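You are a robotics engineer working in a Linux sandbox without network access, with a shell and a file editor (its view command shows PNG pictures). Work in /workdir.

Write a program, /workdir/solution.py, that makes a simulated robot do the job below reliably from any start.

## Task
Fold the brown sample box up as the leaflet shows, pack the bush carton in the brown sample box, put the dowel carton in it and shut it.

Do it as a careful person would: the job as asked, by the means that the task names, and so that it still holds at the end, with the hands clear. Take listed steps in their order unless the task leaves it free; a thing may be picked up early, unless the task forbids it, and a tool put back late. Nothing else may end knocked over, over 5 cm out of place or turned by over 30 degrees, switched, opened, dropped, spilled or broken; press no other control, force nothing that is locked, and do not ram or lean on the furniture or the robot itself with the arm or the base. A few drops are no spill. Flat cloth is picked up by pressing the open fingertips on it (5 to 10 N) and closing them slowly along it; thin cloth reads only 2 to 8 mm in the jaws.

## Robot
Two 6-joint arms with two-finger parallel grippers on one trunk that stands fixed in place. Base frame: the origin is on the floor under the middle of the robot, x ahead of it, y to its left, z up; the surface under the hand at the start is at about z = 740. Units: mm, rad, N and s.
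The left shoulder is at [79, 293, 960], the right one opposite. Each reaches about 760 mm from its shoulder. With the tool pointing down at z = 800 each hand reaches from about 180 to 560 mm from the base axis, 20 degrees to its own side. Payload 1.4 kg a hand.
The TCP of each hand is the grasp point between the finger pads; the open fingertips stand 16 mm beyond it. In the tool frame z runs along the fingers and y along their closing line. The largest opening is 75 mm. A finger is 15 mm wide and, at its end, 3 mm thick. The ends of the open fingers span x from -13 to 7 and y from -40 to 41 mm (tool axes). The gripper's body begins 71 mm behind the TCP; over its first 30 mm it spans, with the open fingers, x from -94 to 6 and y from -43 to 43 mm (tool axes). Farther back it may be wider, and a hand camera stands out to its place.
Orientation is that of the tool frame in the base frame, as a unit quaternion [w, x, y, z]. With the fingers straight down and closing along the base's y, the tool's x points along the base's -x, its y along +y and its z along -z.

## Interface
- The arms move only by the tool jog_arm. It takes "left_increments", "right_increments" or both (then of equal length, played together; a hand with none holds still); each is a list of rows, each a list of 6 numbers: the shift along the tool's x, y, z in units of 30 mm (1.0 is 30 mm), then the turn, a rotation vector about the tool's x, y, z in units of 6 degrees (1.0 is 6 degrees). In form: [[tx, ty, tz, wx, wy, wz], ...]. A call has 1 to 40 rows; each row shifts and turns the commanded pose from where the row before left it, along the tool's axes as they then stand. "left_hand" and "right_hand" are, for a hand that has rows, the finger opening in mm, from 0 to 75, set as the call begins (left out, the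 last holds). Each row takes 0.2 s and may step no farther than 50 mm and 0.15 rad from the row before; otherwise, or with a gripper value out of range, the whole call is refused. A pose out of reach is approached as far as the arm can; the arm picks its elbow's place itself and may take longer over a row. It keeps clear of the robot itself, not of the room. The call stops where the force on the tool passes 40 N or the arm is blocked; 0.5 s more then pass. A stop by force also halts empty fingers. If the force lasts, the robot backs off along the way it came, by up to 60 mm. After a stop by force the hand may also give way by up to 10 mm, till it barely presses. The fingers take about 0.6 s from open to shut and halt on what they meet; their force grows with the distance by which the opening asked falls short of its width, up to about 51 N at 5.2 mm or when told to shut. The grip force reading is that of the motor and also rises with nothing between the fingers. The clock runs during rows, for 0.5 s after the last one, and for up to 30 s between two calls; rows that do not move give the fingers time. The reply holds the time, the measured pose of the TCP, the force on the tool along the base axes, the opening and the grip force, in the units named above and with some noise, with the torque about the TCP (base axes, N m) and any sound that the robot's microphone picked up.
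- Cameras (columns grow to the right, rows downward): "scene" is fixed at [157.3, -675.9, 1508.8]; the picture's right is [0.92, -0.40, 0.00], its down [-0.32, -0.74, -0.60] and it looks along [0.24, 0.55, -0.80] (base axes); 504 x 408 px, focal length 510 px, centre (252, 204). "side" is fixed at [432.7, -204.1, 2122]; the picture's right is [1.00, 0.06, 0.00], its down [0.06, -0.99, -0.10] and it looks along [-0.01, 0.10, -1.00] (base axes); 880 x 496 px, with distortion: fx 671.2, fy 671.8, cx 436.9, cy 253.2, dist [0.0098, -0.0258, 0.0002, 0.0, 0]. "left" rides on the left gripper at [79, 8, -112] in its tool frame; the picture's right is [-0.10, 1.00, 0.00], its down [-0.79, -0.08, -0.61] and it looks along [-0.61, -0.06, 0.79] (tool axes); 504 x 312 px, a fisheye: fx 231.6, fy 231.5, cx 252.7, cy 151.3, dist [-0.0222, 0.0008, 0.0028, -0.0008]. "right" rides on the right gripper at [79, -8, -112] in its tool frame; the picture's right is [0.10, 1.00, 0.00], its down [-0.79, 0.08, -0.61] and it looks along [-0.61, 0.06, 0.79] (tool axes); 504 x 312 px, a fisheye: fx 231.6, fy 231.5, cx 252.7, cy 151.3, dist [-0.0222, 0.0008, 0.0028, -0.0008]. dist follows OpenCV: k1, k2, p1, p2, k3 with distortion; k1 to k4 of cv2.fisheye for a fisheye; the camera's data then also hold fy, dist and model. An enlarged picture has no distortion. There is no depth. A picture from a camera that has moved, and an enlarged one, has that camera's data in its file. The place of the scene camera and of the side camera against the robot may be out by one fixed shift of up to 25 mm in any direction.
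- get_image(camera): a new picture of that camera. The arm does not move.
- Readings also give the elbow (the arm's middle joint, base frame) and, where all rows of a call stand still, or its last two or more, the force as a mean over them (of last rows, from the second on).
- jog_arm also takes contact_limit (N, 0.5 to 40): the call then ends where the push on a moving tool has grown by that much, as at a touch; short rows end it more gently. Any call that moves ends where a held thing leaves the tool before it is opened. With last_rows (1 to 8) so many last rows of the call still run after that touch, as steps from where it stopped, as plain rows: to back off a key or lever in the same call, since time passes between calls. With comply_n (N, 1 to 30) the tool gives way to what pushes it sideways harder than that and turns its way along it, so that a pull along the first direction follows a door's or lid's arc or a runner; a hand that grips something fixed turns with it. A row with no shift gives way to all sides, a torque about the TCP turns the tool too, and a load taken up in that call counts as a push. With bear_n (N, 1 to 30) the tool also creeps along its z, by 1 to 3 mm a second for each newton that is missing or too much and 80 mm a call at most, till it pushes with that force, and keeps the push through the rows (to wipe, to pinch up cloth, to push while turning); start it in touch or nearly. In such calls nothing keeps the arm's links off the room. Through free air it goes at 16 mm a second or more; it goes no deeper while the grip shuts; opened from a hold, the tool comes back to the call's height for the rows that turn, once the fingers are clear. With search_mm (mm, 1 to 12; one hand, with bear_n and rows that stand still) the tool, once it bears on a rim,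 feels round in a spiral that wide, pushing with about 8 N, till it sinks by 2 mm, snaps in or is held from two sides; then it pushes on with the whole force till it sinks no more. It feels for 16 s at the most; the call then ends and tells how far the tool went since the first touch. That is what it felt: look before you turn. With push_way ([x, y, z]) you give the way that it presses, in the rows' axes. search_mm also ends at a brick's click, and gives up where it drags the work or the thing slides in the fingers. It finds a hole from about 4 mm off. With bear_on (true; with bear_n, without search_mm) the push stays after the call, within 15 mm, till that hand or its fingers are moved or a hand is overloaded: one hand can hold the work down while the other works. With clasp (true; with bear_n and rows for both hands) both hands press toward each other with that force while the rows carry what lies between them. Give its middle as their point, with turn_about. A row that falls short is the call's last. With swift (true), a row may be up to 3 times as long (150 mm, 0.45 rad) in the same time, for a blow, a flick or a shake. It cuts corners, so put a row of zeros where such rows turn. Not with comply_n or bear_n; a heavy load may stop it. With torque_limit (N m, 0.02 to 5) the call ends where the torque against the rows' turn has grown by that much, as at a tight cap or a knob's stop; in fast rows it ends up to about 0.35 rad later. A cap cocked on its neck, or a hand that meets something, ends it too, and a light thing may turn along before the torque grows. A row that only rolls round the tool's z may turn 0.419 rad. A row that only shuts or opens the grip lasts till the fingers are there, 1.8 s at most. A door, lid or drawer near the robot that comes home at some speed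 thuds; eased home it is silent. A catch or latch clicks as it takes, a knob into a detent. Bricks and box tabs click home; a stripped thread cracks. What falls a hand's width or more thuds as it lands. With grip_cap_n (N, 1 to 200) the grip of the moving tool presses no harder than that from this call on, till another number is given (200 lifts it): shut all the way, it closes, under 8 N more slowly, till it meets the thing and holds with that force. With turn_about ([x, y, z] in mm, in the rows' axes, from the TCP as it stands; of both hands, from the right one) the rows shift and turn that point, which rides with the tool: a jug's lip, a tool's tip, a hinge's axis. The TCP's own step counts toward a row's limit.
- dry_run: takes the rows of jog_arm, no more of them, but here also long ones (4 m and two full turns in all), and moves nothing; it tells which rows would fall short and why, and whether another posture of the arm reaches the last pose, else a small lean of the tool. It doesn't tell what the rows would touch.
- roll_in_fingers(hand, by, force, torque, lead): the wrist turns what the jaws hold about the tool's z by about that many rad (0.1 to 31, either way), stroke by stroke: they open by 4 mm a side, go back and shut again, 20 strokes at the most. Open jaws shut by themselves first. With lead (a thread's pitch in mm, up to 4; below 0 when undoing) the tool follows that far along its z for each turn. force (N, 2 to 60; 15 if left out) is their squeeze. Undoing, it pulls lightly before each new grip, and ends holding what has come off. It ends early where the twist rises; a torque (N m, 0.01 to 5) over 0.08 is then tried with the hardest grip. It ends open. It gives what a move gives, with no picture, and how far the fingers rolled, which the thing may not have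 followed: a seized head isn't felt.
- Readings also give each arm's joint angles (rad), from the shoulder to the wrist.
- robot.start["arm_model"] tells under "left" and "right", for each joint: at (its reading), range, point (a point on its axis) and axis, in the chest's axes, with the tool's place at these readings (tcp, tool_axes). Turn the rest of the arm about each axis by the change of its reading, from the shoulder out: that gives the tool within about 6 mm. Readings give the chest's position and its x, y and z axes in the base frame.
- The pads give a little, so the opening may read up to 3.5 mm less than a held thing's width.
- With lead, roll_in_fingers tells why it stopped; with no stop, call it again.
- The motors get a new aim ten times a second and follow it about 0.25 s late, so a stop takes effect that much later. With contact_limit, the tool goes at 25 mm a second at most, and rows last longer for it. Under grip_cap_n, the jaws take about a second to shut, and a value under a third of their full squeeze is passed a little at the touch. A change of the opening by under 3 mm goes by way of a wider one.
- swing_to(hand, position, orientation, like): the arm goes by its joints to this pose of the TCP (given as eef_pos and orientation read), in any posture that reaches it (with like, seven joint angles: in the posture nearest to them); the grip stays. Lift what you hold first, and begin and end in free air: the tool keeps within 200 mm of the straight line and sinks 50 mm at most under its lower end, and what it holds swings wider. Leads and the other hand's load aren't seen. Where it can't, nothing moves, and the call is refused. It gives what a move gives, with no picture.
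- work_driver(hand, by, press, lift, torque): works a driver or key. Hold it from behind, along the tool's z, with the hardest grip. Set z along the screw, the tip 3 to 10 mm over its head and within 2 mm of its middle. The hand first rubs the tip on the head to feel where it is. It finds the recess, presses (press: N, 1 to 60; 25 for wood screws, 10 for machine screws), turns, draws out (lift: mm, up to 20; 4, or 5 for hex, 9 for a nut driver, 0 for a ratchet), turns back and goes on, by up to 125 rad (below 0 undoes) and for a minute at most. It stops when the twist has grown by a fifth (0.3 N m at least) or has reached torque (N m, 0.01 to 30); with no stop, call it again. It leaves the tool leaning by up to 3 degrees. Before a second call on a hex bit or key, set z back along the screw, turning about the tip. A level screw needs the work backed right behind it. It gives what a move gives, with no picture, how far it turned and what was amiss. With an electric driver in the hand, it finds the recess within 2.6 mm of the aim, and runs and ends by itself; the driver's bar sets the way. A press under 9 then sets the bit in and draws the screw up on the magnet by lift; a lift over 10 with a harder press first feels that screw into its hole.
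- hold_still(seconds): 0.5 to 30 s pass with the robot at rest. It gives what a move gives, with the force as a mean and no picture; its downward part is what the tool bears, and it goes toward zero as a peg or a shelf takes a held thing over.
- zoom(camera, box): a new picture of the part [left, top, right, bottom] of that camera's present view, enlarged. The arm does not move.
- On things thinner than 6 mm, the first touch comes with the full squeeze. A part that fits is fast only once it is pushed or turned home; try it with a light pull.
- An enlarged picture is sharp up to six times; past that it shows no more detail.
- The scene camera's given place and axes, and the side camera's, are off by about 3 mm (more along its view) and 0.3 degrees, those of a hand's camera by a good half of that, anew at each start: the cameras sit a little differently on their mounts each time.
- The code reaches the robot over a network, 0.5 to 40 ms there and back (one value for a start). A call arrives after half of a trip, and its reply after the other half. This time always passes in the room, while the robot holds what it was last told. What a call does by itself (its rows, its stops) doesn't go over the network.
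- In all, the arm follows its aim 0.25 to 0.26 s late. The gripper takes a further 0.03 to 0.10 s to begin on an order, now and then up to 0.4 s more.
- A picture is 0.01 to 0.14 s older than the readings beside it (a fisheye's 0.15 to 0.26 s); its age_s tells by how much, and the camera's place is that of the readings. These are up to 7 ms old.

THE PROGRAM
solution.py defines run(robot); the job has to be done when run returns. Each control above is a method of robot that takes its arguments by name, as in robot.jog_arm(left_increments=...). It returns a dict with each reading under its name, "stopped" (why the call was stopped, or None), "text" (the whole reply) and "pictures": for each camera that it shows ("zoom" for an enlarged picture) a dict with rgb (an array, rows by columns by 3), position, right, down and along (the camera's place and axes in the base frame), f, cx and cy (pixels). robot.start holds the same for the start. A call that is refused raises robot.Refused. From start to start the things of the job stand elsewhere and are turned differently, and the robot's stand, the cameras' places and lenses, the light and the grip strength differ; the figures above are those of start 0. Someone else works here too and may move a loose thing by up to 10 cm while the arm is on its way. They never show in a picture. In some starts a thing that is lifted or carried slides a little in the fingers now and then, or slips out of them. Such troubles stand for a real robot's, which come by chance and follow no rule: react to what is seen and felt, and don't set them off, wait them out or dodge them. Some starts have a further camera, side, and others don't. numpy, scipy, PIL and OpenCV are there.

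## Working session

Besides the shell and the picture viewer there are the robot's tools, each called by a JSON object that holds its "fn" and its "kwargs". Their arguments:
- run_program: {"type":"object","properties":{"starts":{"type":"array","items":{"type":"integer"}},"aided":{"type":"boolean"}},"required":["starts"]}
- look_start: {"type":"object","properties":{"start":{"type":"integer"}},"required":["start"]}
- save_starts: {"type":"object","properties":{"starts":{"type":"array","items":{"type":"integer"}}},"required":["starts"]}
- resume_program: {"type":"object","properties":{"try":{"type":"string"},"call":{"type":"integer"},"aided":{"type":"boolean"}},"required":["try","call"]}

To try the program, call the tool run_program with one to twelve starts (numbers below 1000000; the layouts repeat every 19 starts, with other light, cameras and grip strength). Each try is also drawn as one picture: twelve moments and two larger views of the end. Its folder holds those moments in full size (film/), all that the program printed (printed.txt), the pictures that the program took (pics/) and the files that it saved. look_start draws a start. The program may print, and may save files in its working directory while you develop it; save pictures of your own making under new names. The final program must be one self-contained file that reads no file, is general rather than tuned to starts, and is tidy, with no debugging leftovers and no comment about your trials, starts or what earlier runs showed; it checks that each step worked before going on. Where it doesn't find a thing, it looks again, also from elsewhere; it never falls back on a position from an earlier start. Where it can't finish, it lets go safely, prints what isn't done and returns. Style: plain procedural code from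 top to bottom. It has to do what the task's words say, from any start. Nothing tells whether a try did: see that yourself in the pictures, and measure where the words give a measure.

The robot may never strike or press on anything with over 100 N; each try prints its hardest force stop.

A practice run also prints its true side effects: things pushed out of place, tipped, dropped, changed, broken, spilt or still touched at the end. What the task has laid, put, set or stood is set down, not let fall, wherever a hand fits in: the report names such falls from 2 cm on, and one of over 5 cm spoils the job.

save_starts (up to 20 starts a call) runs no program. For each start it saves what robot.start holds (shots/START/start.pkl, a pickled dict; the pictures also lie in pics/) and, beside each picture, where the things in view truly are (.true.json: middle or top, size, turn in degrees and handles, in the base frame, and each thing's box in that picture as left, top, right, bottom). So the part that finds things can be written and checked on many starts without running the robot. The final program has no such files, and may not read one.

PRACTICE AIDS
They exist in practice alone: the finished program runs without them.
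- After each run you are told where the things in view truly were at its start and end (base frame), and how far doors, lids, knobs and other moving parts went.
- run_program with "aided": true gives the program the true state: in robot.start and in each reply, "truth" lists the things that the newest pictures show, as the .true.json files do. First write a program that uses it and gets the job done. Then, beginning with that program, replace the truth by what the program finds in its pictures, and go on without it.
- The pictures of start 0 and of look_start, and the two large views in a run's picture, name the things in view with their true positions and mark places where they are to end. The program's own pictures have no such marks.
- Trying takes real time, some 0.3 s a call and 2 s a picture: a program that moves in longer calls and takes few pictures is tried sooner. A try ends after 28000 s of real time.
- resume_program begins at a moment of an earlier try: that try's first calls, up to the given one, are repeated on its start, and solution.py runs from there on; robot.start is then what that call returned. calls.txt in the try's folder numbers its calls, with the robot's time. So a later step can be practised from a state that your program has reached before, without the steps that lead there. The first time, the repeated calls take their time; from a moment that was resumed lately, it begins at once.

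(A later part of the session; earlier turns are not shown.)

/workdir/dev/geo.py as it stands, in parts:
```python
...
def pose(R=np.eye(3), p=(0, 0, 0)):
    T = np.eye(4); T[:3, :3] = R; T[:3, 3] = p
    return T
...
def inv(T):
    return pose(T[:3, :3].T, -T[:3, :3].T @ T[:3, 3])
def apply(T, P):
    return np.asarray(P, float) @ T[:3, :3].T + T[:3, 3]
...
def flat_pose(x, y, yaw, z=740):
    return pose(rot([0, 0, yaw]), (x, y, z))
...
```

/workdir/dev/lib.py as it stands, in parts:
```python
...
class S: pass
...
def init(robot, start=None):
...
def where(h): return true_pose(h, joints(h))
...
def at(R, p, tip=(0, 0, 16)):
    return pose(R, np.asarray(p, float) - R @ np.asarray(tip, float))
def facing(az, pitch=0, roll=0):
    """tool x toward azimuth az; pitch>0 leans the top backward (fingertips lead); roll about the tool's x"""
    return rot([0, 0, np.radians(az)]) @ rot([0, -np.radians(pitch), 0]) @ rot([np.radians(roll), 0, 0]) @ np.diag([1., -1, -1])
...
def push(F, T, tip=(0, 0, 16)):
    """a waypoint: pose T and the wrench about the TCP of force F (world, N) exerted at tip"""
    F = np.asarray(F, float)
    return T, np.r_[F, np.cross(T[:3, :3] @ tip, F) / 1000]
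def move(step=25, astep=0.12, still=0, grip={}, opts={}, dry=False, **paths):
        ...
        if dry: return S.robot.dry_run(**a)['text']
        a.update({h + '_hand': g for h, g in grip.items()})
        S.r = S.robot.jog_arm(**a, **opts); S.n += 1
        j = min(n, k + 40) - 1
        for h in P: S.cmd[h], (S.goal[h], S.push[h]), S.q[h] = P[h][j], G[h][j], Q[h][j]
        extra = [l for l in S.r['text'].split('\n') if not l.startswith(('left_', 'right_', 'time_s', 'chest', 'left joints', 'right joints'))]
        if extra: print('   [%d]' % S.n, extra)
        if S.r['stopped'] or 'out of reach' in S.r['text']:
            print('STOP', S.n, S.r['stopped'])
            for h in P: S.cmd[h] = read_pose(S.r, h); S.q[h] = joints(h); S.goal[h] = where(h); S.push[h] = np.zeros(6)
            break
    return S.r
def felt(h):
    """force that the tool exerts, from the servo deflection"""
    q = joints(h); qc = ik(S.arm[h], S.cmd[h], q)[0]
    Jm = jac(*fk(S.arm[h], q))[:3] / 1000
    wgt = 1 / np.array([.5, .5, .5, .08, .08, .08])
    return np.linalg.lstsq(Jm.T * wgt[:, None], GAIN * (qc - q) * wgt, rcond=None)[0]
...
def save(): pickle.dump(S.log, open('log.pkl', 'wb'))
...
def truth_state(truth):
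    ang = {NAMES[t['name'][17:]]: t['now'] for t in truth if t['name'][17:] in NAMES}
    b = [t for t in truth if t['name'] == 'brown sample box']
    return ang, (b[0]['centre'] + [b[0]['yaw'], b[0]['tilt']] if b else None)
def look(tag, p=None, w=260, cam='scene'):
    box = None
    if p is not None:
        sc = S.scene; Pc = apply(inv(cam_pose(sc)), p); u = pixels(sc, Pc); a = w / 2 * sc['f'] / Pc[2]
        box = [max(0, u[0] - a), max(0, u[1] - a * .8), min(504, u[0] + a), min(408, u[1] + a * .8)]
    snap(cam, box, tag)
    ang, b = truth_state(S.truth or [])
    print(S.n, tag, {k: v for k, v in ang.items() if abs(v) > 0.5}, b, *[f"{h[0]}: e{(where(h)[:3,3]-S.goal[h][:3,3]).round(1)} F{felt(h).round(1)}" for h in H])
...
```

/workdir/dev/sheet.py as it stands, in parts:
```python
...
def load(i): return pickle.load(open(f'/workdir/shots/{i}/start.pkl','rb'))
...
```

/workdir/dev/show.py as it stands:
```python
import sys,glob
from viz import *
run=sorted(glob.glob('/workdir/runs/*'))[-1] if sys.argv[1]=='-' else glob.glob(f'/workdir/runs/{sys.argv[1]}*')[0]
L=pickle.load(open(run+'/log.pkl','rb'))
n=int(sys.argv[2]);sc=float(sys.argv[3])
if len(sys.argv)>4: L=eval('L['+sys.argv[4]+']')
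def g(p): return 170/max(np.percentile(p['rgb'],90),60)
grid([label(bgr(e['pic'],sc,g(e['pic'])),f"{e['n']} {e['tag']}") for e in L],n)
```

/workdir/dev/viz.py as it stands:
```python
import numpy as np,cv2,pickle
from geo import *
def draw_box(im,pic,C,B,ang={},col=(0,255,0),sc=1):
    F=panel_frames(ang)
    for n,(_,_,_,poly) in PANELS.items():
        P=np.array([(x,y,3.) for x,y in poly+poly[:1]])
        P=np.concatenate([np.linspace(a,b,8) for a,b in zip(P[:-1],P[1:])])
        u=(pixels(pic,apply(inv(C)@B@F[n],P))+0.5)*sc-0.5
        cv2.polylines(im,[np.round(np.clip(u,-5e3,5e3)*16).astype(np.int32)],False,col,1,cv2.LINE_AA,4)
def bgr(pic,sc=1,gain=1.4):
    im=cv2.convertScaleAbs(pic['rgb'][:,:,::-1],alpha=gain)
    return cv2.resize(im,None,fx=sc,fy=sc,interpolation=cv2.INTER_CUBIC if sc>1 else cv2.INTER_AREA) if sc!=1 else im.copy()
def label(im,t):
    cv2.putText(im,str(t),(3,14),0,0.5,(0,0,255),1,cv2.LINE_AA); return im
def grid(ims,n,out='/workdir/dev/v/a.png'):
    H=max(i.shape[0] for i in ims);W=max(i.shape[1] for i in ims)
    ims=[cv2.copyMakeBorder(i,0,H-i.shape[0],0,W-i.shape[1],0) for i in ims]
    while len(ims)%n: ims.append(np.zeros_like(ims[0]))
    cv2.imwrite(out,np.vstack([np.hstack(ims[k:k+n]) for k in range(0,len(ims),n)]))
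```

{"fn": "run_program", "kwargs": {"starts": [0], "aided": true}}

```text
start 0: the program ran to its end; ended at 33 s after 19 calls; force stops 0; side effects: none; picture: runs/015_start0/film.png
truly, at the start (base frame, mm): brown sample box middle [389.0, -144.0, 741.0], turned -175.0 degrees; bush carton middle [468.0, 199.0, 748.0], turned 18.0 degrees; brown sample box inside top [389.0, -146.0, 743.0], turned -175.0 degrees; dowel carton middle [366.0, 298.0, 748.0], turned -1.0 degrees; brown sample box inner wall middle [376.0, 21.0, 741.0], turned to -0.0 degrees (shut 90.0, open 0.0); brown sample box wall top middle [378.0, -10.0, 741.0], turned to -0.0 degrees (shut 90.0, open 0.0); brown sample box right side middle [270.0, -154.0, 741.0], turned to -0.0 degrees (shut 90.0, open 0.0); brown sample box right front ear middle [262.0, -52.0, 741.0], turned to -0.0 degrees (shut 90.0, open 0.0); brown sample box front wall middle [381.0, -40.0, 741.0], turned to -0.0 degrees (shut 90.0, open 0.0); brown sample box right back ear middle [279.0, -256.0, 741.0], turned to 0.0 degrees (shut 90.0, open 0.0); brown sample box left front ear middle [499.0, -32.0, 741.0], turned to -0.0 degrees (shut 90.0, open 0.0); brown sample box back wall middle [398.0, -248.0, 741.0], turned to -0.0 degrees (shut 90.0, open 0.0); brown sample box left side middle [508.0, -135.0, 741.0], turned to -0.0 degrees (shut 90.0, open 0.0); brown sample box right lid wing middle [298.0, -359.0, 741.0], turned to 0.0 degrees (shut 90.0, open 0.0); brown sample box lid middle [406.0, -347.0, 741.0], turned to 0.0 degrees (shut 90.0, open 0.0); brown sample box left back ear middle [516.0, -237.0, 741.0], turned to 0.0 degrees (shut 90.0, open 0.0)
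truly, at the end (base frame, mm): brown sample box middle [381.0, -143.0, 741.0], turned -175.0 degrees; bush carton middle [468.0, 199.0, 748.0], turned 18.0 degrees; brown sample box inside top [381.0, -145.0, 743.0], turned -175.0 degrees; dowel carton middle [366.0, 298.0, 748.0], turned -1.0 degrees; brown sample box right side middle [262.0, -154.0, 742.0], turned to 0.2 degrees (shut 90.0, open 0.0); brown sample box right back ear middle [271.0, -256.0, 742.0], turned to 0.1 degrees (shut 90.0, open 0.0); brown sample box right front ear middle [253.0, -52.0, 742.0], turned to 0.1 degrees (shut 90.0, open 0.0); brown sample box back wall middle [390.0, -247.0, 742.0], turned to 0.0 degrees (shut 90.0, open 0.0); brown sample box front wall middle [371.0, -39.0, 742.0], turned to 0.0 degrees (shut 90.0, open 0.0); brown sample box wall top middle [368.0, -9.0, 742.0], turned to -0.0 degrees (shut 90.0, open 0.0); brown sample box inner wall middle [366.0, 22.0, 742.0], turned to -0.0 degrees (shut 90.0, open 0.0); brown sample box left side middle [499.0, -133.0, 742.0], turned to 0.0 degrees (shut 90.0, open 0.0); brown sample box right lid wing middle [292.0, -359.0, 742.0], turned to 0.0 degrees (shut 90.0, open 0.0); brown sample box left back ear middle [508.0, -235.0, 742.0], turned to 0.1 degrees (shut 90.0, open 0.0); brown sample box lid middle [399.0, -346.0, 742.0], turned to -0.0 degrees (shut 90.0, open 0.0); brown sample box left front ear middle [490.0, -30.0, 742.0], turned to 0.1 degrees (shut 90.0, open 0.0)
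truly, parts that move: brown sample box inner wall turns from 90 (shut) to 0 (open) degrees: -0 at the start, -0 to -0 on the way, -0 at the end; brown sample box wall top turns from 90 (shut) to 0 (open) degrees: -0 at the start, -0 to -0 on the way, -0 at the end; brown sample box right side turns from 90 (shut) to 0 (open) degrees: -0 at the start, -0 to 6.1 on the way, 0.2 at the end; brown sample box right front ear turns from 90 (shut) to 0 (open) degrees: -0 at the start, -0 to 0.1 on the way, 0.1 at the end; brown sample box front wall turns from 90 (shut) to 0 (open) degrees: -0 at the start, -0 to 0.2 on the way, 0 at the end; brown sample box right back ear turns from 90 (shut) to 0 (open) degrees: 0 at the start, 0 to 0.1 on the way, 0.1 at the end; brown sample box left front ear turns from 90 (shut) to 0 (open) degrees: -0 at the start, -0 to 0.1 on the way, 0.1 at the end; brown sample box back wall turns from 90 (shut) to 0 (open) degrees: -0 at the start, -0 to 0.1 on the way, 0 at the end
dn in [74.5 -0.9  7.1] out [149.4  -1.    3. ] w 75.0 0.0 [-0.4  0.1 -2.3] {} [389.0, -144.0, 741.0, -175.0, 0]
press in [78.4 -0.9  3.8] out [152.9  -1.1   1. ] w 74.6 0.0 [  0.9   0.1 -15.1] {} [389.0, -144.0, 741.0, -175.0, 0]
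close in [82.6 -1.8  3.5] out [150.5  -1.7   1. ] w 68.0 6.0 [  0.9   0.2 -15.2] {} [387.0, -144.0, 741.0, -175.0, 0]
5 close {} [387.0, -144.0, 741.0, -175.0, 0] l: e[-0.   0.1 -0. ] F[-0.   0.1  0. ] r: e[-3.   1.4  0.3] F[ -0.9  -0.2 -15.2]
0 in [82.4 -0.1  3.2] out [150.3  -0.1   3.8] w 67.9 6.0 [  1.9  -0.2 -14. ] {'side+': 3.0} [387.0, -144.0, 741.0, -175.0, 0]
3 in [81.8  0.2  3.2] out [149.6  -0.1   6.7] w 67.9 4.5 [  2.1  -0.3 -13.3] {'side+': 6.1} [387.0, -144.0, 741.0, -175.0, 0]
6 in [84.7 -0.4  3.3] out [140.   -0.4   9.2] w 55.6 0.1 [  2.   -0.2 -12.7] {} [386.0, -144.0, 741.0, -175.0, 0]
9 a6 {} [386.0, -144.0, 741.0, -175.0, 0] l: e[-0.   0.1 -0. ] F[-0.   0.1  0. ] r: e[-0.6  0.3 -1.3] F[ -2.1   0.1 -12.7]
10 in [96.2 -1.7  3.7] out [100.9  -1.6   4.4] w 4.7 1.0 [  2.2  -0.4 -10. ] {} [377.0, -142.0, 741.0, -174.0, 0]
15 in [95.  -1.2  2.5] out [95.  -1.2  2.5] w 0.0 22.7 [ -1.6   0.9 -11.9] {} [373.0, -142.0, 741.0, -174.0, 0]
20 in [94.5 -0.9  2.6] out [94.5 -0.9  2.6] w 0.0 23.1 [ -2.1   0.8 -11.8] {} [373.0, -142.0, 741.0, -174.0, 0]
13 a20 {} [373.0, -142.0, 741.0, -174.0, 0] l: e[-0.   0.1 -0. ] F[-0.   0.1  0. ] r: e[-15.8  -0.5  -1.7] F[  2.2  -0.6 -11.8]
30 in [93.8 -0.9  2.2] out [93.8 -0.9  2.2] w 0.0 22.8 [ -2.8   0.6 -11. ] {} [373.0, -142.0, 741.0, -174.0, 0]
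40 in [93.2 -1.   1.5] out [93.2 -1.   1.5] w 0.0 22.7 [ -3.9   0.3 -10.7] {} [373.0, -142.0, 741.0, -174.0, 0]
16 a40 {} [373.0, -142.0, 741.0, -174.0, 0] l: e[ 0.1  0.1 -0. ] F[-0.   0.1 -0. ] r: e[-14.7  -0.2  -3. ] F[  3.9   0.  -10.7]
open in [83.2  2.6  3.3] out [132.6  -1.2  58.3] w 74.0 0.1 [-3.9  1.2 -7.4] {} [377.0, -143.0, 741.0, -174.0, 0]
up in [45.4  0.4 55.9] out [115.5   0.5  82.2] w 74.8 0.2 [-0.4 -0.1  0.8] {} [381.0, -143.0, 741.0, -175.0, 0]
19 rel {} [381.0, -143.0, 741.0, -175.0, 0] l: e[-0.   0.1 -0. ] F[-0.   0.1  0. ] r: e[-2.3 -0.6 -1. ] F[0.4 0.1 0.8]
```

```bash
cd /workdir; cat > solution.py <<'EOF'
import sys; sys.path.insert(0,'/workdir/dev')
from lib import *
def run(robot):
  try:
    init(robot)
    S.cal=pickle.load(open('/workdir/dev/cal_0.pkl','rb'));S.goal={h:where(h) for h in H}
    B=flat_pose(*np.load('/workdir/dev/true_poses.npy')[0])
    def P(R,p,tip=(0,0,16),F=(0,0,0)): return push(B[:3,:3]@F,B@at(R,p,tip),tip)
    def rep(t,h='right'):
        w=S.r[h+'_width'];T=inv(B)@where(h)
        ang,b=truth_state(S.r.get('truth') or [])
        print(t,'in',apply(T,[0,-w/2,16]).round(1),'out',apply(T,[0,w/2,16]).round(1),'w',w,S.r[h+'_gripper_force'],(B[:3,:3].T@felt(h)).round(1),{k:v for k,v in ang.items() if abs(v)>.3},b[:2])
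    y=0;tip=(0,-37.5,16);N=24
    R=lambda r:facing(90,0,-r)
    c=apply(B,[125,y,15])
    move(right=P(R(-3),(76,y,50),tip),grip={'right':75})
    move(right=P(R(-3),(76,y,5),tip),step=10,still=1);rep('dn')
    move(right=(P(R(-3),(76,y,4),tip)[0],P(R(-3),(76,y,4),(0,-30,16),(0,0,-N))[1]),step=10,still=2);rep('press')
    move(right=(S.goal['right'],S.push['right']),grip={'right':0},opts=dict(grip_cap_n=15),still=8);rep('close')
    look('close',c,120)
    for r in (0,3,6,9,12,15,20,30,40):
        w=S.r['right_width']
        if w<55: break
        move(right=P(R(r),(80,y,4),(0,-w/2,16),(0,0,-N)),astep=.03);rep(r)
        if r in(3,9,20,40): look(f'a{r}',c,120)
    move(right=P(R(r),(80,y,4),(0,-w/2,16),(0,0,-3)),grip={'right':75},still=4);rep('open')
    move(right=P(R(20),(78,y,70),(0,-w/2,16)),still=2);rep('up')
    look('rel',c)
  finally: save()
EOF
```

```text
(no output)
```

{"fn": "run_program", "kwargs": {"starts": [0], "aided": true}}

```text
start 0: the program ran to its end; ended at 33 s after 21 calls; force stops 1, the hardest at 40 N; side effects: none; picture: runs/016_start0/film.png
truly, at the start (base frame, mm): brown sample box middle [389.0, -144.0, 741.0], turned -175.0 degrees; bush carton middle [468.0, 199.0, 748.0], turned 18.0 degrees; brown sample box inside top [389.0, -146.0, 743.0], turned -175.0 degrees; dowel carton middle [366.0, 298.0, 748.0], turned -1.0 degrees; brown sample box inner wall middle [376.0, 21.0, 741.0], turned to -0.0 degrees (shut 90.0, open 0.0); brown sample box wall top middle [378.0, -10.0, 741.0], turned to -0.0 degrees (shut 90.0, open 0.0); brown sample box right side middle [270.0, -154.0, 741.0], turned to -0.0 degrees (shut 90.0, open 0.0); brown sample box right front ear middle [262.0, -52.0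, 741.0], turned to -0.0 degrees (shut 90.0, open 0.0); brown sample box front wall middle [381.0, -40.0, 741.0], turned to -0.0 degrees (shut 90.0, open 0.0); brown sample box right back ear middle [279.0, -256.0, 741.0], turned to 0.0 degrees (shut 90.0, open 0.0); brown sample box left front ear middle [499.0, -32.0, 741.0], turned to -0.0 degrees (shut 90.0, open 0.0); brown sample box back wall middle [398.0, -248.0, 741.0], turned to -0.0 degrees (shut 90.0, open 0.0); brown sample box left side middle [508.0, -135.0, 741.0], turned to -0.0 degrees (shut 90.0, open 0.0); brown sample box right lid wing middle [298.0, -359.0, 741.0], turned to 0.0 degrees (shut 90.0, open 0.0); brown sample box lid middle [406.0, -347.0, 741.0], turned to 0.0 degrees (shut 90.0, open 0.0); brown sample box left back ear middle [516.0, -237.0, 741.0], turned to 0.0 degrees (shut 90.0, open 0.0)
truly, at the end (base frame, mm): brown sample box middle [387.0, -145.0, 741.0], turned -175.0 degrees; bush carton middle [468.0, 199.0, 748.0], turned 18.0 degrees; brown sample box inside top [387.0, -147.0, 743.0], turned -175.0 degrees; dowel carton middle [366.0, 298.0, 748.0], turned -1.0 degrees; brown sample box right side middle [268.0, -155.0, 745.0], turned to 7.1 degrees (shut 90.0, open 0.0); brown sample box right front ear middle [260.0, -53.0, 745.0], turned to 0.0 degrees (shut 90.0, open 0.0); brown sample box right back ear middle [277.0, -257.0, 745.0], turned to 0.1 degrees (shut 90.0, open 0.0); brown sample box front wall middle [378.0, -41.0, 742.0], turned to 0.0 degrees (shut 90.0, open 0.0); brown sample box back wall middle [395.0, -249.0, 742.0], turned to 0.0 degrees (shut 90.0, open 0.0); brown sample box wall top middle [375.0, -10.0, 742.0], turned to -0.0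 degrees (shut 90.0, open 0.0); brown sample box inner wall middle [373.0, 20.0, 742.0], turned to -0.0 degrees (shut 90.0, open 0.0); brown sample box right lid wing middle [297.0, -360.0, 742.0], turned to 0.0 degrees (shut 90.0, open 0.0); brown sample box left side middle [505.0, -135.0, 741.0], turned to -0.0 degrees (shut 90.0, open 0.0); brown sample box lid middle [404.0, -347.0, 742.0], turned to -0.1 degrees (shut 90.0, open 0.0); brown sample box left front ear middle [497.0, -33.0, 741.0], turned to -0.0 degrees (shut 90.0, open 0.0); brown sample box left back ear middle [514.0, -237.0, 742.0], turned to 0.0 degrees (shut 90.0, open 0.0)
truly, parts that move: brown sample box inner wall turns from 90 (shut) to 0 (open) degrees: -0 at the start, -0 to -0 on the way, -0 at the end; brown sample box wall top turns from 90 (shut) to 0 (open) degrees: -0 at the start, -0 to -0 on the way, -0 at the end; brown sample box right side turns from 90 (shut) to 0 (open) degrees: -0 at the start, -0 to 7.1 on the way, 7.1 at the end; brown sample box right front ear turns from 90 (shut) to 0 (open) degrees: -0 at the start, -0 to -0 on the way, 0 at the end; brown sample box front wall turns from 90 (shut) to 0 (open) degrees: -0 at the start, -0 to 0.1 on the way, 0 at the end; brown sample box right back ear turns from 90 (shut) to 0 (open) degrees: 0 at the start, 0 to 0.1 on the way, 0.1 at the end; brown sample box left front ear turns from 90 (shut) to 0 (open) degrees: -0 at the start, -0 to -0 on the way, -0 at the end; brown sample box back wall turns from 90 (shut) to 0 (open) degrees: -0 at the start, -0 to 0.1 on the way, 0 at the end
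y 4.0 mm and 0.035 rad)"]
STOP 9 None
6 in [83.5 -1.5  2.2] out [152.5  -1.4   0.3] w 69.0 9.1 [0. 0. 0.] {} [387.0, -144.0]
   [10] ["right hand out of reach, approached as far as the arm can: row 1 (row 1: the arm would meet the robot's body; short by 4.0 mm and 0.035 rad)"]
STOP 10 None
9 in [83.5 -1.5  2.2] out [152.5  -1.4   0.3] w 69.0 9.4 [0. 0. 0.] {} [387.0, -144.0]
11 a9 {} [387.0, -144.0, 741.0, -175.0, 0] l: e[-0.   0.1 -0. ] F[-0.   0.1  0. ] r: e[0. 0. 0.] F[0. 0. 0.]
   [12] ["right hand out of reach, approached as far as the arm can: row 2 (row 2: the arm would meet the robot's body; short by 3.0 mm and 0.035 rad)"]
STOP 12 None
12 in [83.  -1.2  2.1] out [151.9  -1.2   0.3] w 69.0 9.6 [0. 0. 0.] {} [387.0, -144.0]
   [13] ["right hand out of reach, approached as far as the arm can: row 1 (row 1: the arm would meet the robot's body; short by 4.0 mm and 0.035 rad)"]
STOP 13 None
15 in [83.  -1.2  2.1] out [151.9  -1.2   0.3] w 69.0 9.3 [0. 0. 0.] {} [387.0, -144.0]
   [14] ['stops so far: 1, the hardest at 40 N', 'stopped in row 13 (right hand): the force on the tool passed its limit at 40 N (the readings are from after the stop); the commanded pose is now the measured one']
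STOP 14 stopped in row 13 (right hand): the force on the tool passed its limit at 40 N (the readings are from after the stop); the commanded pose is now the measured one
20 in [83.4  6.1  5.1] out [146.2   5.7  27.6] w 66.8 0.1 [0. 0. 0.] {'side+': 7.1} [387.0, -145.0]
15 a20 {'side+': 7.1} [387.0, -145.0, 741.0, -175.0, 0] l: e[ 0.1  0.2 -0. ] F[-0.   0.1 -0. ] r: e[0. 0. 0.] F[0. 0. 0.]
   [16] ['stops so far: 1, the hardest at 40 N']
30 in [80.9  4.5  0.8] out [138.    3.9  32.9] w 65.5 0.1 [  1.9  -1.  -21.3] {'side+': 7.1} [387.0, -145.0]
   [17] ['stops so far: 1, the hardest at 40 N']
40 in [79.9  4.8 -0.2] out [130.4   4.4  41.3] w 65.3 0.0 [  1.   -1.1 -21.5] {'side+': 7.1} [387.0, -145.0]
18 a40 {'side+': 7.1} [387.0, -145.0, 741.0, -175.0, 0] l: e[ 0.1  0.2 -0. ] F[-0.   0.1 -0. ] r: e[ 0.2 -4.2 -4.4] F[ -1.1   1.  -21.5]
   [19] ['stops so far: 1, the hardest at 40 N']
open in [82.5  4.6  4.5] out [138.4   3.7  54. ] w 74.6 0.0 [-0.5 -0.6 -3.5] {'side+': 7.1} [387.0, -145.0]
   [20] ['stops so far: 1, the hardest at 40 N']
up in [76.7 -1.6 58.6] out [147.   -1.1  84.8] w 75.0 0.1 [-1.2  1.1  6.9] {'side+': 7.1} [387.0, -145.0]
21 rel {'side+': 7.1} [387.0, -145.0, 741.0, -175.0, 0] l: e[ 0.1  0.2 -0. ] F[-0.   0.1 -0. ] r: e[-3.   0.5 -9.5] F[ 1.3 -1.   6.9]
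```

```bash
cd /workdir/dev; head -14 ../runs/016_start0/printed.txt | cut -c1-220; python3 show.py - 3 0.66
```

```text
dn in [74.2 -0.   6.7] out [149.   -0.3   2.2] w 75.0 0.0 [-0.  -0.1 -1.4] {} [389.0, -144.0]
   [3] ["right hand out of reach, approached as far as the arm can: row 11 (row 11: the arm would meet the robot's body; short by 5.0 mm and 0.017 rad)"]
STOP 3 None
press in [79.6 -1.7  2.4] out [154.   -1.6   0.4] w 74.4 0.1 [0. 0. 0.] {} [389.0, -144.0]
close in [82.6 -1.3  2.2] out [151.7  -1.3   0.1] w 69.2 10.0 [ 0.2 -0.   0.4] {} [387.0, -144.0]
5 close {} [387.0, -144.0, 741.0, -175.0, 0] l: e[-0.   0.1 -0. ] F[-0.   0.1  0. ] r: e[-0.4 -0.4 -0.2] F[-0.2  0.   0.4]
   [6] ["right hand out of reach, approached as far as the arm can: row 2 (row 2: the arm would meet the robot's body; short by 5.0 mm and 0.017 rad)"]
STOP 6 None
0 in [83.4 -1.6  2.2] out [152.6  -1.5   0.3] w 69.2 10.0 [0. 0. 0.] {} [387.0, -144.0]
   [7] ["right hand out of reach, approached as far as the arm can: row 1 (row 1: the arm would meet the robot's body; short by 5.0 mm and 0.017 rad)"]
STOP 7 None
3 in [83.4 -1.5  2.2] out [152.6  -1.4   0.3] w 69.2 9.8 [0. 0. 0.] {} [387.0, -144.0]
8 a3 {} [387.0, -144.0, 741.0, -175.0, 0] l: e[-0.   0.1 -0. ] F[-0.   0.1  0. ] r: e[0. 0. 0.] F[0. 0. 0.]
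   [9] ["right hand out of reach, approached as far as the arm can: row 1 (row 1: the arm would meet the robot's body; short by 4.0 mm and 0.035 rad)"]
```

View /workdir/dev/v/a.png

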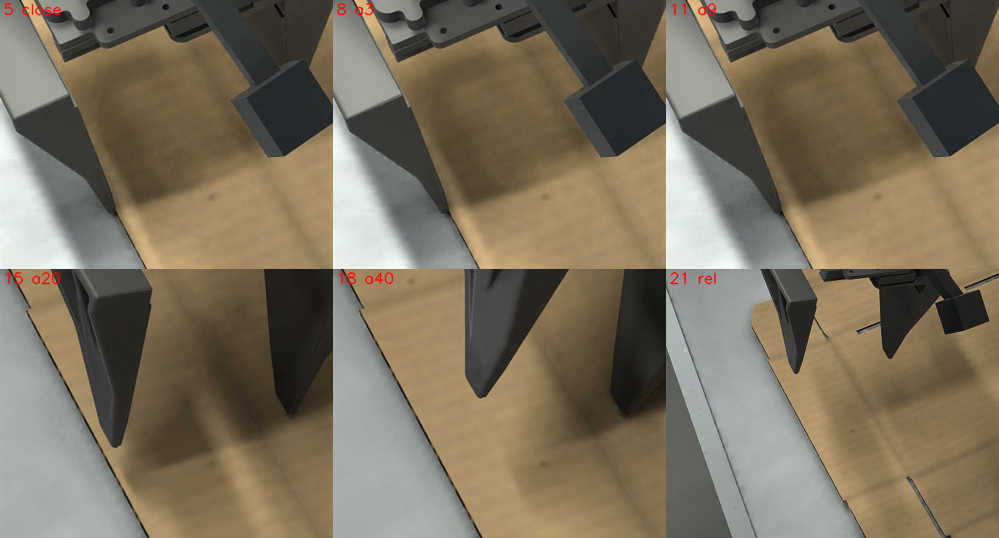

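```bash
cd /workdir
python3 - <<'EOF'
import re
s=open('/workdir/dev/lib.py').read()
s=s.replace("""            print('STOP', S.n, S.r['stopped'])
""","""            if not S.r['stopped']: raise RuntimeError('short')
            print('STOP', S.n, S.r['stopped'])
""")
open('/workdir/dev/lib.py','w').write(s)
EOF
cat > solution.py <<'EOF'
import sys; sys.path.insert(0,'/workdir/dev')
from lib import *
def run(robot):
  try:
    init(robot)
    S.cal=pickle.load(open('/workdir/dev/cal_0.pkl','rb'));S.goal={h:where(h) for h in H}
    B=flat_pose(*np.load('/workdir/dev/true_poses.npy')[0])@pose(p=(91.5,0,0))
    def P(R,p,tip=(0,0,16),F=(0,0,0)): return push(B[:3,:3]@F,B@at(R,p,tip),tip)
    def rep(t,h='right'):
        w=S.r[h+'_width'];T=inv(B)@where(h)
        ang,b=truth_state(S.r.get('truth') or [])
        print(t,apply(T,[0,-w/2,16]).round(1),apply(T,[0,w/2,16]).round(1),'w',w,S.r[h+'_gripper_force'],(B[:3,:3].T@felt(h)).round(0),{k:v for k,v in ang.items() if abs(v)>.5},b[:2])
    y=0;N=16;a=-12
    R=lambda r:facing(90,0,-r)
    A=lambda r,w,N=N,z=3.5:P(R(r),(a,y,z),(0,-w/2,16),(0,0,-N))
    c=apply(B,[25,y,25])
    move(right=A(-3,75,0,50),grip={'right':75})
    move(right=A(-3,75,0,5),step=10,still=1);rep('dn')
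    move(right=(A(-3,75)[0],A(-3,60)[1]),step=10,still=1);rep('press')
    move(right=A(-3,68),grip={'right':0},opts=dict(grip_cap_n=15),still=5);rep('close')
    for k,r in enumerate((25,25,25)):
        w=S.r['right_width']
        if w<20: break
        move(right=A(r,w-2),astep=.06);rep(('roll',r))
        look('roll',c,160)
        w=min(75,S.r['right_width']+12)
        move(right=A(r,w),grip={'right':w},still=2);rep('open')
        move(right=A(0,w),astep=.1);rep('back')
        th=np.radians(truth_state(S.r['truth'])[0]['side+'])
        move(right=A(0,55*np.cos(th)-a),grip={'right':55*np.cos(th)-a-6},opts=dict(grip_cap_n=8),still=3);rep('close')
    for w in (30,20,10,3):
        move(right=A(0,w),grip={'right':w},still=1);rep(('shut',w))
        move(right=A(0,w+20),grip={'right':w+20},still=1);rep('rel')
    look('end',c,160)
    move(right=A(0,23,0));move(right=A(0,23,0,80));rep('up')
    look('rel',c)
  finally: save()
EOF
```

```text
(no output)
```

{"fn": "run_program", "kwargs": {"starts": [0], "aided": true}}

```text
start 0: the program ran to its end; ended at 40 s after 31 calls; force stops 0; side effects: none; picture: runs/017_start0/film.png
truly, at the start (base frame, mm): brown sample box middle [389.0, -144.0, 741.0], turned -175.0 degrees; bush carton middle [468.0, 199.0, 748.0], turned 18.0 degrees; brown sample box inside top [389.0, -146.0, 743.0], turned -175.0 degrees; dowel carton middle [366.0, 298.0, 748.0], turned -1.0 degrees; brown sample box inner wall middle [376.0, 21.0, 741.0], turned to -0.0 degrees (shut 90.0, open 0.0); brown sample box wall top middle [378.0, -10.0, 741.0], turned to -0.0 degrees (shut 90.0, open 0.0); brown sample box right side middle [270.0, -154.0, 741.0], turned to -0.0 degrees (shut 90.0, open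 0.0); brown sample box right front ear middle [262.0, -52.0, 741.0], turned to -0.0 degrees (shut 90.0, open 0.0); brown sample box front wall middle [381.0, -40.0, 741.0], turned to -0.0 degrees (shut 90.0, open 0.0); brown sample box right back ear middle [279.0, -256.0, 741.0], turned to 0.0 degrees (shut 90.0, open 0.0); brown sample box left front ear middle [499.0, -32.0, 741.0], turned to -0.0 degrees (shut 90.0, open 0.0); brown sample box back wall middle [398.0, -248.0, 741.0], turned to -0.0 degrees (shut 90.0, open 0.0); brown sample box left side middle [508.0, -135.0, 741.0], turned to -0.0 degrees (shut 90.0, open 0.0); brown sample box right lid wing middle [298.0, -359.0, 741.0], turned to 0.0 degrees (shut 90.0, open 0.0); brown sample box lid middle [406.0, -347.0, 741.0], turned to 0.0 degrees (shut 90.0, open 0.0); brown sample box left back ear middle [516.0, -237.0, 741.0], turned to 0.0 degrees (shut 90.0, open 0.0)
truly, at the end (base frame, mm): brown sample box middle [418.0, -146.0, 742.0], turned -177.0 degrees; bush carton middle [468.0, 199.0, 748.0], turned 18.0 degrees; brown sample box inside top [418.0, -147.0, 743.0], turned -177.0 degrees; dowel carton middle [366.0, 298.0, 748.0], turned -1.0 degrees; brown sample box right side middle [300.0, -152.0, 747.0], turned to 12.3 degrees (shut 90.0, open 0.0); brown sample box right back ear middle [305.0, -254.0, 747.0], turned to 0.0 degrees (shut 90.0, open 0.0); brown sample box right front ear middle [295.0, -49.0, 747.0], turned to -0.0 degrees (shut 90.0, open 0.0); brown sample box back wall middle [423.0, -250.0, 742.0], turned to -0.0 degrees (shut 90.0, open 0.0); brown sample box front wall middle [413.0, -42.0, 742.0], turned to 0.0 degrees (shut 90.0, open 0.0); brown sample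 box wall top middle [411.0, -11.0, 742.0], turned to -0.0 degrees (shut 90.0, open 0.0); brown sample box inner wall middle [410.0, 20.0, 742.0], turned to -0.0 degrees (shut 90.0, open 0.0); brown sample box right lid wing middle [320.0, -357.0, 742.0], turned to 0.1 degrees (shut 90.0, open 0.0); brown sample box lid middle [428.0, -349.0, 741.0], turned to 0.0 degrees (shut 90.0, open 0.0); brown sample box left side middle [537.0, -140.0, 742.0], turned to 0.0 degrees (shut 90.0, open 0.0); brown sample box left back ear middle [542.0, -242.0, 742.0], turned to 0.1 degrees (shut 90.0, open 0.0); brown sample box left front ear middle [532.0, -37.0, 742.0], turned to 0.0 degrees (shut 90.0, open 0.0)
truly, parts that move: brown sample box inner wall turns from 90 (shut) to 0 (open) degrees: -0 at the start, -0 to -0 on the way, -0 at the end; brown sample box wall top turns from 90 (shut) to 0 (open) degrees: -0 at the start, -0 to -0 on the way, -0 at the end; brown sample box right side turns from 90 (shut) to 0 (open) degrees: -0 at the start, -0 to 33.5 on the way, 12.3 at the end; brown sample box right front ear turns from 90 (shut) to 0 (open) degrees: -0 at the start, -0 to -0 on the way, -0 at the end; brown sample box front wall turns from 90 (shut) to 0 (open) degrees: -0 at the start, -0 to 0.2 on the way, 0 at the end; brown sample box right back ear turns from 90 (shut) to 0 (open) degrees: 0 at the start, 0 to 0.1 on the way, 0 at the end; brown sample box left front ear turns from 90 (shut) to 0 (open) degrees: -0 at the start, -0 to -0 on the way, 0 at the end; brown sample box back wall turns from 90 (shut) to 0 (open) degrees: -0 at the start, -0 to 0.1 on the way, -0 at the end
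ide+': 6.1} [387.0, -144.0]
back [-3.7 -1.7  2.8] [57.3 -1.8  5.3] w 61.1 0.1 [  1.   0. -18.] {'side+': 2.4} [387.0, -144.0]
close [-3.3 -1.9  3.1] [57.8 -2.   4.8] w 61.1 0.0 [  1.   0. -17.] {'side+': 1.5} [387.0, -144.0]
('roll', 25) [-6.7  0.   2.6] [47.7 -0.  29.1] w 60.5 0.1 [  1.   0. -15.] {'side+': 4.9} [387.0, -144.0]
11 roll {'side+': 4.9} [387.0, -144.0, 741.0, -175.0, 0] l: e[ 0.1  0.2 -0. ] F[-0.   0.1 -0. ] r: e[-5.5 -0.4 -0.3] F[ -0.7  -0.1 -14.9]
open [-6.3 -0.9  3.1] [58.  -0.9 35.1] w 71.8 0.0 [  1.   0. -15.] {'side+': 4.9} [387.0, -144.0]
back [-4.  -1.4  3. ] [68.2 -1.8  5.7] w 72.2 0.2 [  1.   0. -18.] {'side+': 4.9} [387.0, -144.0]
close [-2.7 -0.9  3.1] [59.  -1.2  4.5] w 61.8 8.6 [  1.   0. -17.] {'side+': 5.0} [386.0, -144.0]
('roll', 25) [-5.4 -0.3  2.7] [48.7 -0.4 29. ] w 60.1 0.5 [  1.   0. -15.] {'side+': 33.5} [386.0, -144.0]
16 roll {'side+': 33.5} [386.0, -144.0, 741.0, -175.0, 0] l: e[-0.   0.1 -0. ] F[-0.   0.1  0. ] r: e[-6.3 -0.1 -0.4] F[ -0.7  -0.1 -14.8]
open [-5.2 -0.4  2.7] [58.6 -0.6 34.4] w 71.2 0.1 [  1.   0. -15.] {'side+': 11.1} [386.0, -144.0]
back [-3.  -1.3  3.2] [68.8 -1.8  6. ] w 71.9 0.1 [  1.   1. -18.] {'side+': 11.1} [386.0, -144.0]
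close [-1.7 -0.8  3. ] [59.5 -1.1  4.8] w 61.2 8.4 [  1.   0. -18.] {'side+': 11.1} [385.0, -144.0]
('shut', 30) [-3.3  0.2  2.5] [57.5  0.1  7.6] w 61.0 7.2 [ -2.   1. -20.] {'side+': 14.7} [385.0, -144.0]
rel [-2.5 -0.7  2.9] [58.3 -0.9  7.1] w 61.0 7.9 [ -0.   1. -20.] {'side+': 13.7} [385.0, -144.0]
('shut', 20) [-3.8  0.7  3. ] [56.8  0.6  8.5] w 60.8 6.7 [ -2.   2. -21.] {'side+': 15.4} [385.0, -144.0]
rel [-2.9 -0.2  2.7] [57.9 -0.2  7.7] w 61.0 7.2 [ -1.   1. -20.] {'side+': 14.6} [385.0, -144.0]
('shut', 10) [-4.4  1.5  2.9] [56.   1.4  9.9] w 60.8 6.5 [ -3.   2. -22.] {'side+': 17.1} [385.0, -144.0]
rel [-3.4  0.5  3.1] [57.1  0.3  8.8] w 60.8 7.0 [ -2.   2. -21.] {'side+': 15.7} [385.0, -144.0]
('shut', 3) [-4.8  1.6  2.9] [55.4  1.5 10.6] w 60.7 6.5 [ -3.   2. -22.] {'side+': 17.9} [385.0, -144.0]
rel [-4.1  0.9  3. ] [56.4  0.7  9.5] w 60.8 7.0 [ -2.   2. -21.] {'side+': 16.6} [385.0, -144.0]
28 end {'side+': 16.6} [385.0, -144.0, 741.0, -175.0, 0] l: e[ 0.1  0.1 -0. ] F[-0.   0.1 -0. ] r: e[-24.8  -2.8   2.6] F[  2.5  -1.4 -21.3]
up [-10.6   0.6  78. ] [12.2  0.6 78.2] w 22.8 0.0 [-0.  0.  1.] {'side+': 12.3} [418.0, -146.0]
31 rel {'side+': 12.3} [418.0, -146.0, 742.0, -177.0, 0] l: e[ 0.1  0.1 -0. ] F[-0.   0.1 -0. ] r: e[-1.1 -0.8 -1.9] F[ 0.  -0.   1.4]
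```

```bash
cd /workdir/dev; head -8 ../runs/017_start0/printed.txt | cut -c1-160; python3 show.py - 3 0.66 0:3
```

```text
dn [-13.6  -0.2   6.6] [61.2 -0.7  2.3] w 75.0 0.0 [-0. -0. -2.] {} [389.0, -144.0]
press [-9.9 -2.2  3.4] [64.5 -2.2  0.7] w 74.5 0.1 [  1.   0. -17.] {} [389.0, -144.0]
close [-6.7 -1.1  2.8] [59.  -1.2  0.6] w 65.7 13.4 [  2.   0. -17.] {} [387.0, -144.0]
('roll', 25) [-6.3 -0.5  3.1] [38.5 -0.2 23.7] w 49.3 0.0 [  1.  -0. -14.] {'side+': 6.1} [387.0, -144.0]
6 roll {'side+': 6.1} [387.0, -144.0, 741.0, -175.0, 0] l: e[-0.   0.2 -0. ] F[-0. -0. -0.] r: e[ 0.7  0.5 -3.5] F[ -1.3   0.2 -13.8]
open [-6.6 -0.3  2.8] [47.9 -0.3 29.1] w 60.5 0.2 [  1.  -0. -15.] {'side+': 6.1} [387.0, -144.0]
back [-3.7 -1.7  2.8] [57.3 -1.8  5.3] w 61.1 0.1 [  1.   0. -18.] {'side+': 2.4} [387.0, -144.0]
close [-3.3 -1.9  3.1] [57.8 -2.   4.8] w 61.1 0.0 [  1.   0. -17.] {'side+': 1.5} [387.0, -144.0]
```

View /workdir/dev/v/a.png

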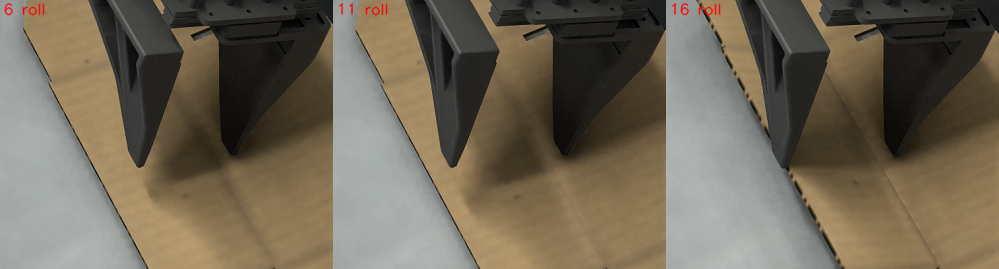

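```bash
cd /workdir; cat > solution.py <<'EOF'
import sys; sys.path.insert(0,'/workdir/dev')
from lib import *
def run(robot):
  try:
    init(robot)
    S.cal=pickle.load(open('/workdir/dev/cal_0.pkl','rb'));S.goal={h:where(h) for h in H}
    B=flat_pose(*np.load('/workdir/dev/true_poses.npy')[0])@pose(p=(91.5,0,0))
    def P(R,p,tip=(0,0,16),F=(0,0,0)): return push(B[:3,:3]@F,B@at(R,p,tip),tip)
    def rep(t,h='right'):
        w=S.r[h+'_width'];T=inv(B)@where(h)
        ang,b=truth_state(S.r.get('truth') or [])
        print(t,apply(T,[0,-w/2,16])[::2].round(1),apply(T,[0,w/2,16])[::2].round(1),'w',w,S.r[h+'_gripper_force'],{k:v for k,v in ang.items() if abs(v)>.5},b[:2])
    y=0;N=14;a=-12
    R=lambda r:facing(90,0,-r)
    A=lambda r,w,N=N,z=3.5:P(R(r),(a,y,z),(0,-w/2,16),(0,0,-N))
    c=apply(B,[25,y,25])
    move(right=A(-3,75,0,50),grip={'right':75})
    move(right=A(-3,75,0,5),step=10,still=1)
    move(right=(A(-3,75)[0],A(-3,60)[1]),step=10,still=1)
    move(right=A(-3,68),grip={'right':0},opts=dict(grip_cap_n=8),still=5);rep('close')
    w=S.r['right_width']-1.5
    move(right=A(-3,68),grip={'right':w},opts=dict(grip_cap_n=200),still=5);rep('close')
    for k,r in enumerate((40,40,30)):
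        move(right=A(r,w),astep=.06);rep(('roll',r))
        look('roll',c,160)
        w=min(75,w+22)
        move(right=A(r,w),grip={'right':w},still=2);rep('open')
        move(right=A(0,w),astep=.1)
        th=np.radians(truth_state(S.r['truth'])[0]['side+'])
        w=55*np.cos(th)-a-7
        move(right=A(0,w),grip={'right':w},still=3);rep('close')
    for r,w in ((0,20),(0,5),(10,5),(20,5)):
        move(right=A(r,w),grip={'right':w},still=2);rep(('shut',w))
        move(right=A(0,w+25),grip={'right':w+25},still=2);rep('rel')
    look('end',c,160)
    robot.hold_still(seconds=20)
    move(right=A(0,30,0));move(right=A(0,30,0,80));rep('up')
    look('rel',c)
  finally: save()
EOF
```

```text
(no output)
```

{"fn": "run_program", "kwargs": {"starts": [0], "aided": true}}

```text
start 0: the program ran to its end; ended at 67 s after 33 calls; force stops 0; side effects: none; picture: runs/018_start0/film.png
truly, at the start (base frame, mm): brown sample box middle [389.0, -144.0, 741.0], turned -175.0 degrees; bush carton middle [468.0, 199.0, 748.0], turned 18.0 degrees; brown sample box inside top [389.0, -146.0, 743.0], turned -175.0 degrees; dowel carton middle [366.0, 298.0, 748.0], turned -1.0 degrees; brown sample box inner wall middle [376.0, 21.0, 741.0], turned to -0.0 degrees (shut 90.0, open 0.0); brown sample box wall top middle [378.0, -10.0, 741.0], turned to -0.0 degrees (shut 90.0, open 0.0); brown sample box right side middle [270.0, -154.0, 741.0], turned to -0.0 degrees (shut 90.0, open 0.0); brown sample box right front ear middle [262.0, -52.0, 741.0], turned to -0.0 degrees (shut 90.0, open 0.0); brown sample box front wall middle [381.0, -40.0, 741.0], turned to -0.0 degrees (shut 90.0, open 0.0); brown sample box right back ear middle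 [279.0, -256.0, 741.0], turned to 0.0 degrees (shut 90.0, open 0.0); brown sample box left front ear middle [499.0, -32.0, 741.0], turned to -0.0 degrees (shut 90.0, open 0.0); brown sample box back wall middle [398.0, -248.0, 741.0], turned to -0.0 degrees (shut 90.0, open 0.0); brown sample box left side middle [508.0, -135.0, 741.0], turned to -0.0 degrees (shut 90.0, open 0.0); brown sample box right lid wing middle [298.0, -359.0, 741.0], turned to 0.0 degrees (shut 90.0, open 0.0); brown sample box lid middle [406.0, -347.0, 741.0], turned to 0.0 degrees (shut 90.0, open 0.0); brown sample box left back ear middle [516.0, -237.0, 741.0], turned to 0.0 degrees (shut 90.0, open 0.0)
truly, at the end (base frame, mm): brown sample box middle [379.0, -144.0, 742.0], turned -174.0 degrees; bush carton middle [468.0, 199.0, 748.0], turned 18.0 degrees; brown sample box inside top [379.0, -146.0, 743.0], turned -174.0 degrees; dowel carton middle [366.0, 298.0, 748.0], turned -1.0 degrees; brown sample box right side middle [260.0, -156.0, 742.0], turned to 0.1 degrees (shut 90.0, open 0.0); brown sample box right front ear middle [250.0, -54.0, 742.0], turned to 0.0 degrees (shut 90.0, open 0.0); brown sample box right back ear middle [270.0, -258.0, 742.0], turned to 0.1 degrees (shut 90.0, open 0.0); brown sample box front wall middle [368.0, -40.0, 742.0], turned to 0.0 degrees (shut 90.0, open 0.0); brown sample box back wall middle [389.0, -248.0, 742.0], turned to -0.0 degrees (shut 90.0, open 0.0); brown sample box wall top middle [365.0, -9.0, 742.0], turned to -0.0 degrees (shut 90.0, open 0.0); brown sample box inner wall middle [362.0, 21.0, 742.0], turned to -0.0 degrees (shut 90.0, open 0.0); brown sample box left side middle [497.0, -132.0, 742.0], turned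 to 0.0 degrees (shut 90.0, open 0.0); brown sample box right lid wing middle [292.0, -360.0, 742.0], turned to 0.1 degrees (shut 90.0, open 0.0); brown sample box lid middle [399.0, -346.0, 742.0], turned to 0.0 degrees (shut 90.0, open 0.0); brown sample box left front ear middle [487.0, -30.0, 742.0], turned to 0.0 degrees (shut 90.0, open 0.0); brown sample box left back ear middle [507.0, -234.0, 742.0], turned to 0.1 degrees (shut 90.0, open 0.0)
truly, parts that move: brown sample box inner wall turns from 90 (shut) to 0 (open) degrees: -0 at the start, -0 to -0 on the way, -0 at the end; brown sample box wall top turns from 90 (shut) to 0 (open) degrees: -0 at the start, -0 to -0 on the way, -0 at the end; brown sample box right side turns from 90 (shut) to 0 (open) degrees: -0 at the start, -0 to 0.1 on the way, 0.1 at the end; brown sample box right front ear turns from 90 (shut) to 0 (open) degrees: -0 at the start, -0 to -0 on the way, 0 at the end; brown sample box front wall turns from 90 (shut) to 0 (open) degrees: -0 at the start, -0 to -0 on the way, 0 at the end; brown sample box right back ear turns from 90 (shut) to 0 (open) degrees: 0 at the start, 0 to 0.1 on the way, 0.1 at the end; brown sample box left front ear turns from 90 (shut) to 0 (open) degrees: -0 at the start, -0 to -0 on the way, 0 at the end; brown sample box back wall turns from 90 (shut) to 0 (open) degrees: -0 at the start, -0 to 0.1 on the way, -0 at the end
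close [-6.9  3. ] [58.9  0.8] w 65.8 5.1 {} [387.0, -144.0]
close [-6.9  3. ] [58.9  0.8] w 65.8 5.5 {} [387.0, -144.0]
('roll', 40) [-10.9   2.3] [38.4 43.1] w 64.0 0.1 {} [387.0, -144.0]
7 roll {} [387.0, -144.0, 741.0, -175.0, 0] l: e[-0.   0.1 -0. ] F[-0.   0.1  0. ] r: e[-1.1 -0.2 -1.4] F[ -0.6   0.1 -12.8]
open [-10.9   2.5] [45.7 50.5] w 74.2 0.1 {} [387.0, -144.0]
close [-3.9  3.2] [55.7  4.8] w 59.7 0.1 {} [384.0, -144.0]
('roll', 40) [-7.7  2.2] [37.3 40.4] w 59.0 0.0 {} [384.0, -144.0]
12 roll {} [384.0, -144.0, 741.0, -175.0, 0] l: e[-0.   0.1 -0. ] F[-0.   0.1  0. ] r: e[-3.7 -0.5 -1.6] F[  0.1   0.1 -12.4]
open [-7.5  2.5] [48.4 51.3] w 74.2 0.2 {} [384.0, -144.0]
close [-2.5  3.1] [56.9  4.8] w 59.5 0.0 {} [382.0, -144.0]
('roll', 30) [-5.4  2.6] [45.3 32.9] w 59.0 0.0 {} [382.0, -144.0]
17 roll {} [382.0, -144.0, 741.0, -175.0, 0] l: e[ 0.1  0.2 -0. ] F[-0.   0.1 -0. ] r: e[-5.7 -0.4 -0.9] F[ -0.2  -0.1 -12.4]
open [-5.1  2.8] [58.4 41.8] w 74.4 0.1 {} [382.0, -144.0]
close [-0.6  3. ] [58.9  5.2] w 59.5 0.1 {} [380.0, -144.0]
('shut', 20) [0.5 3. ] [20.7  3.9] w 20.2 0.1 {} [379.0, -143.0]
rel [0.2 3.3] [45.2  5.5] w 45.0 0.1 {} [380.0, -144.0]
('shut', 5) [2. 3.] [7.8 3.3] w 5.9 0.1 {} [377.0, -143.0]
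rel [1.5 3.3] [31.   4.9] w 29.5 0.1 {} [378.0, -143.0]
('shut', 5) [1.8 3.2] [6.3 4.2] w 4.7 0.0 {} [376.0, -143.0]
rel [2.8 3.3] [32.2  5.1] w 29.4 0.0 {} [377.0, -143.0]
('shut', 5) [2. 3.] [5.9 4.6] w 4.3 0.1 {} [375.0, -143.0]
rel [3.7 3.3] [33.6  5.5] w 30.0 0.0 {} [375.0, -143.0]
29 end {} [375.0, -143.0, 741.0, -174.0, 0] l: e[ 0.1  0.1 -0. ] F[-0.   0.1 -0. ] r: e[-14.5  -0.7   0.8] F[  1.6  -0.9 -17.1]
up [-9.7 77.4] [20.6 77.8] w 30.3 0.2 {} [379.0, -144.0]
32 rel {} [379.0, -144.0, 742.0, -174.0, 0] l: e[0.1 0.1 0.1] F[-0.   0.1 -0.1] r: e[-2.2 -0.1 -2.4] F[ 0.2 -0.2  1.7]
```

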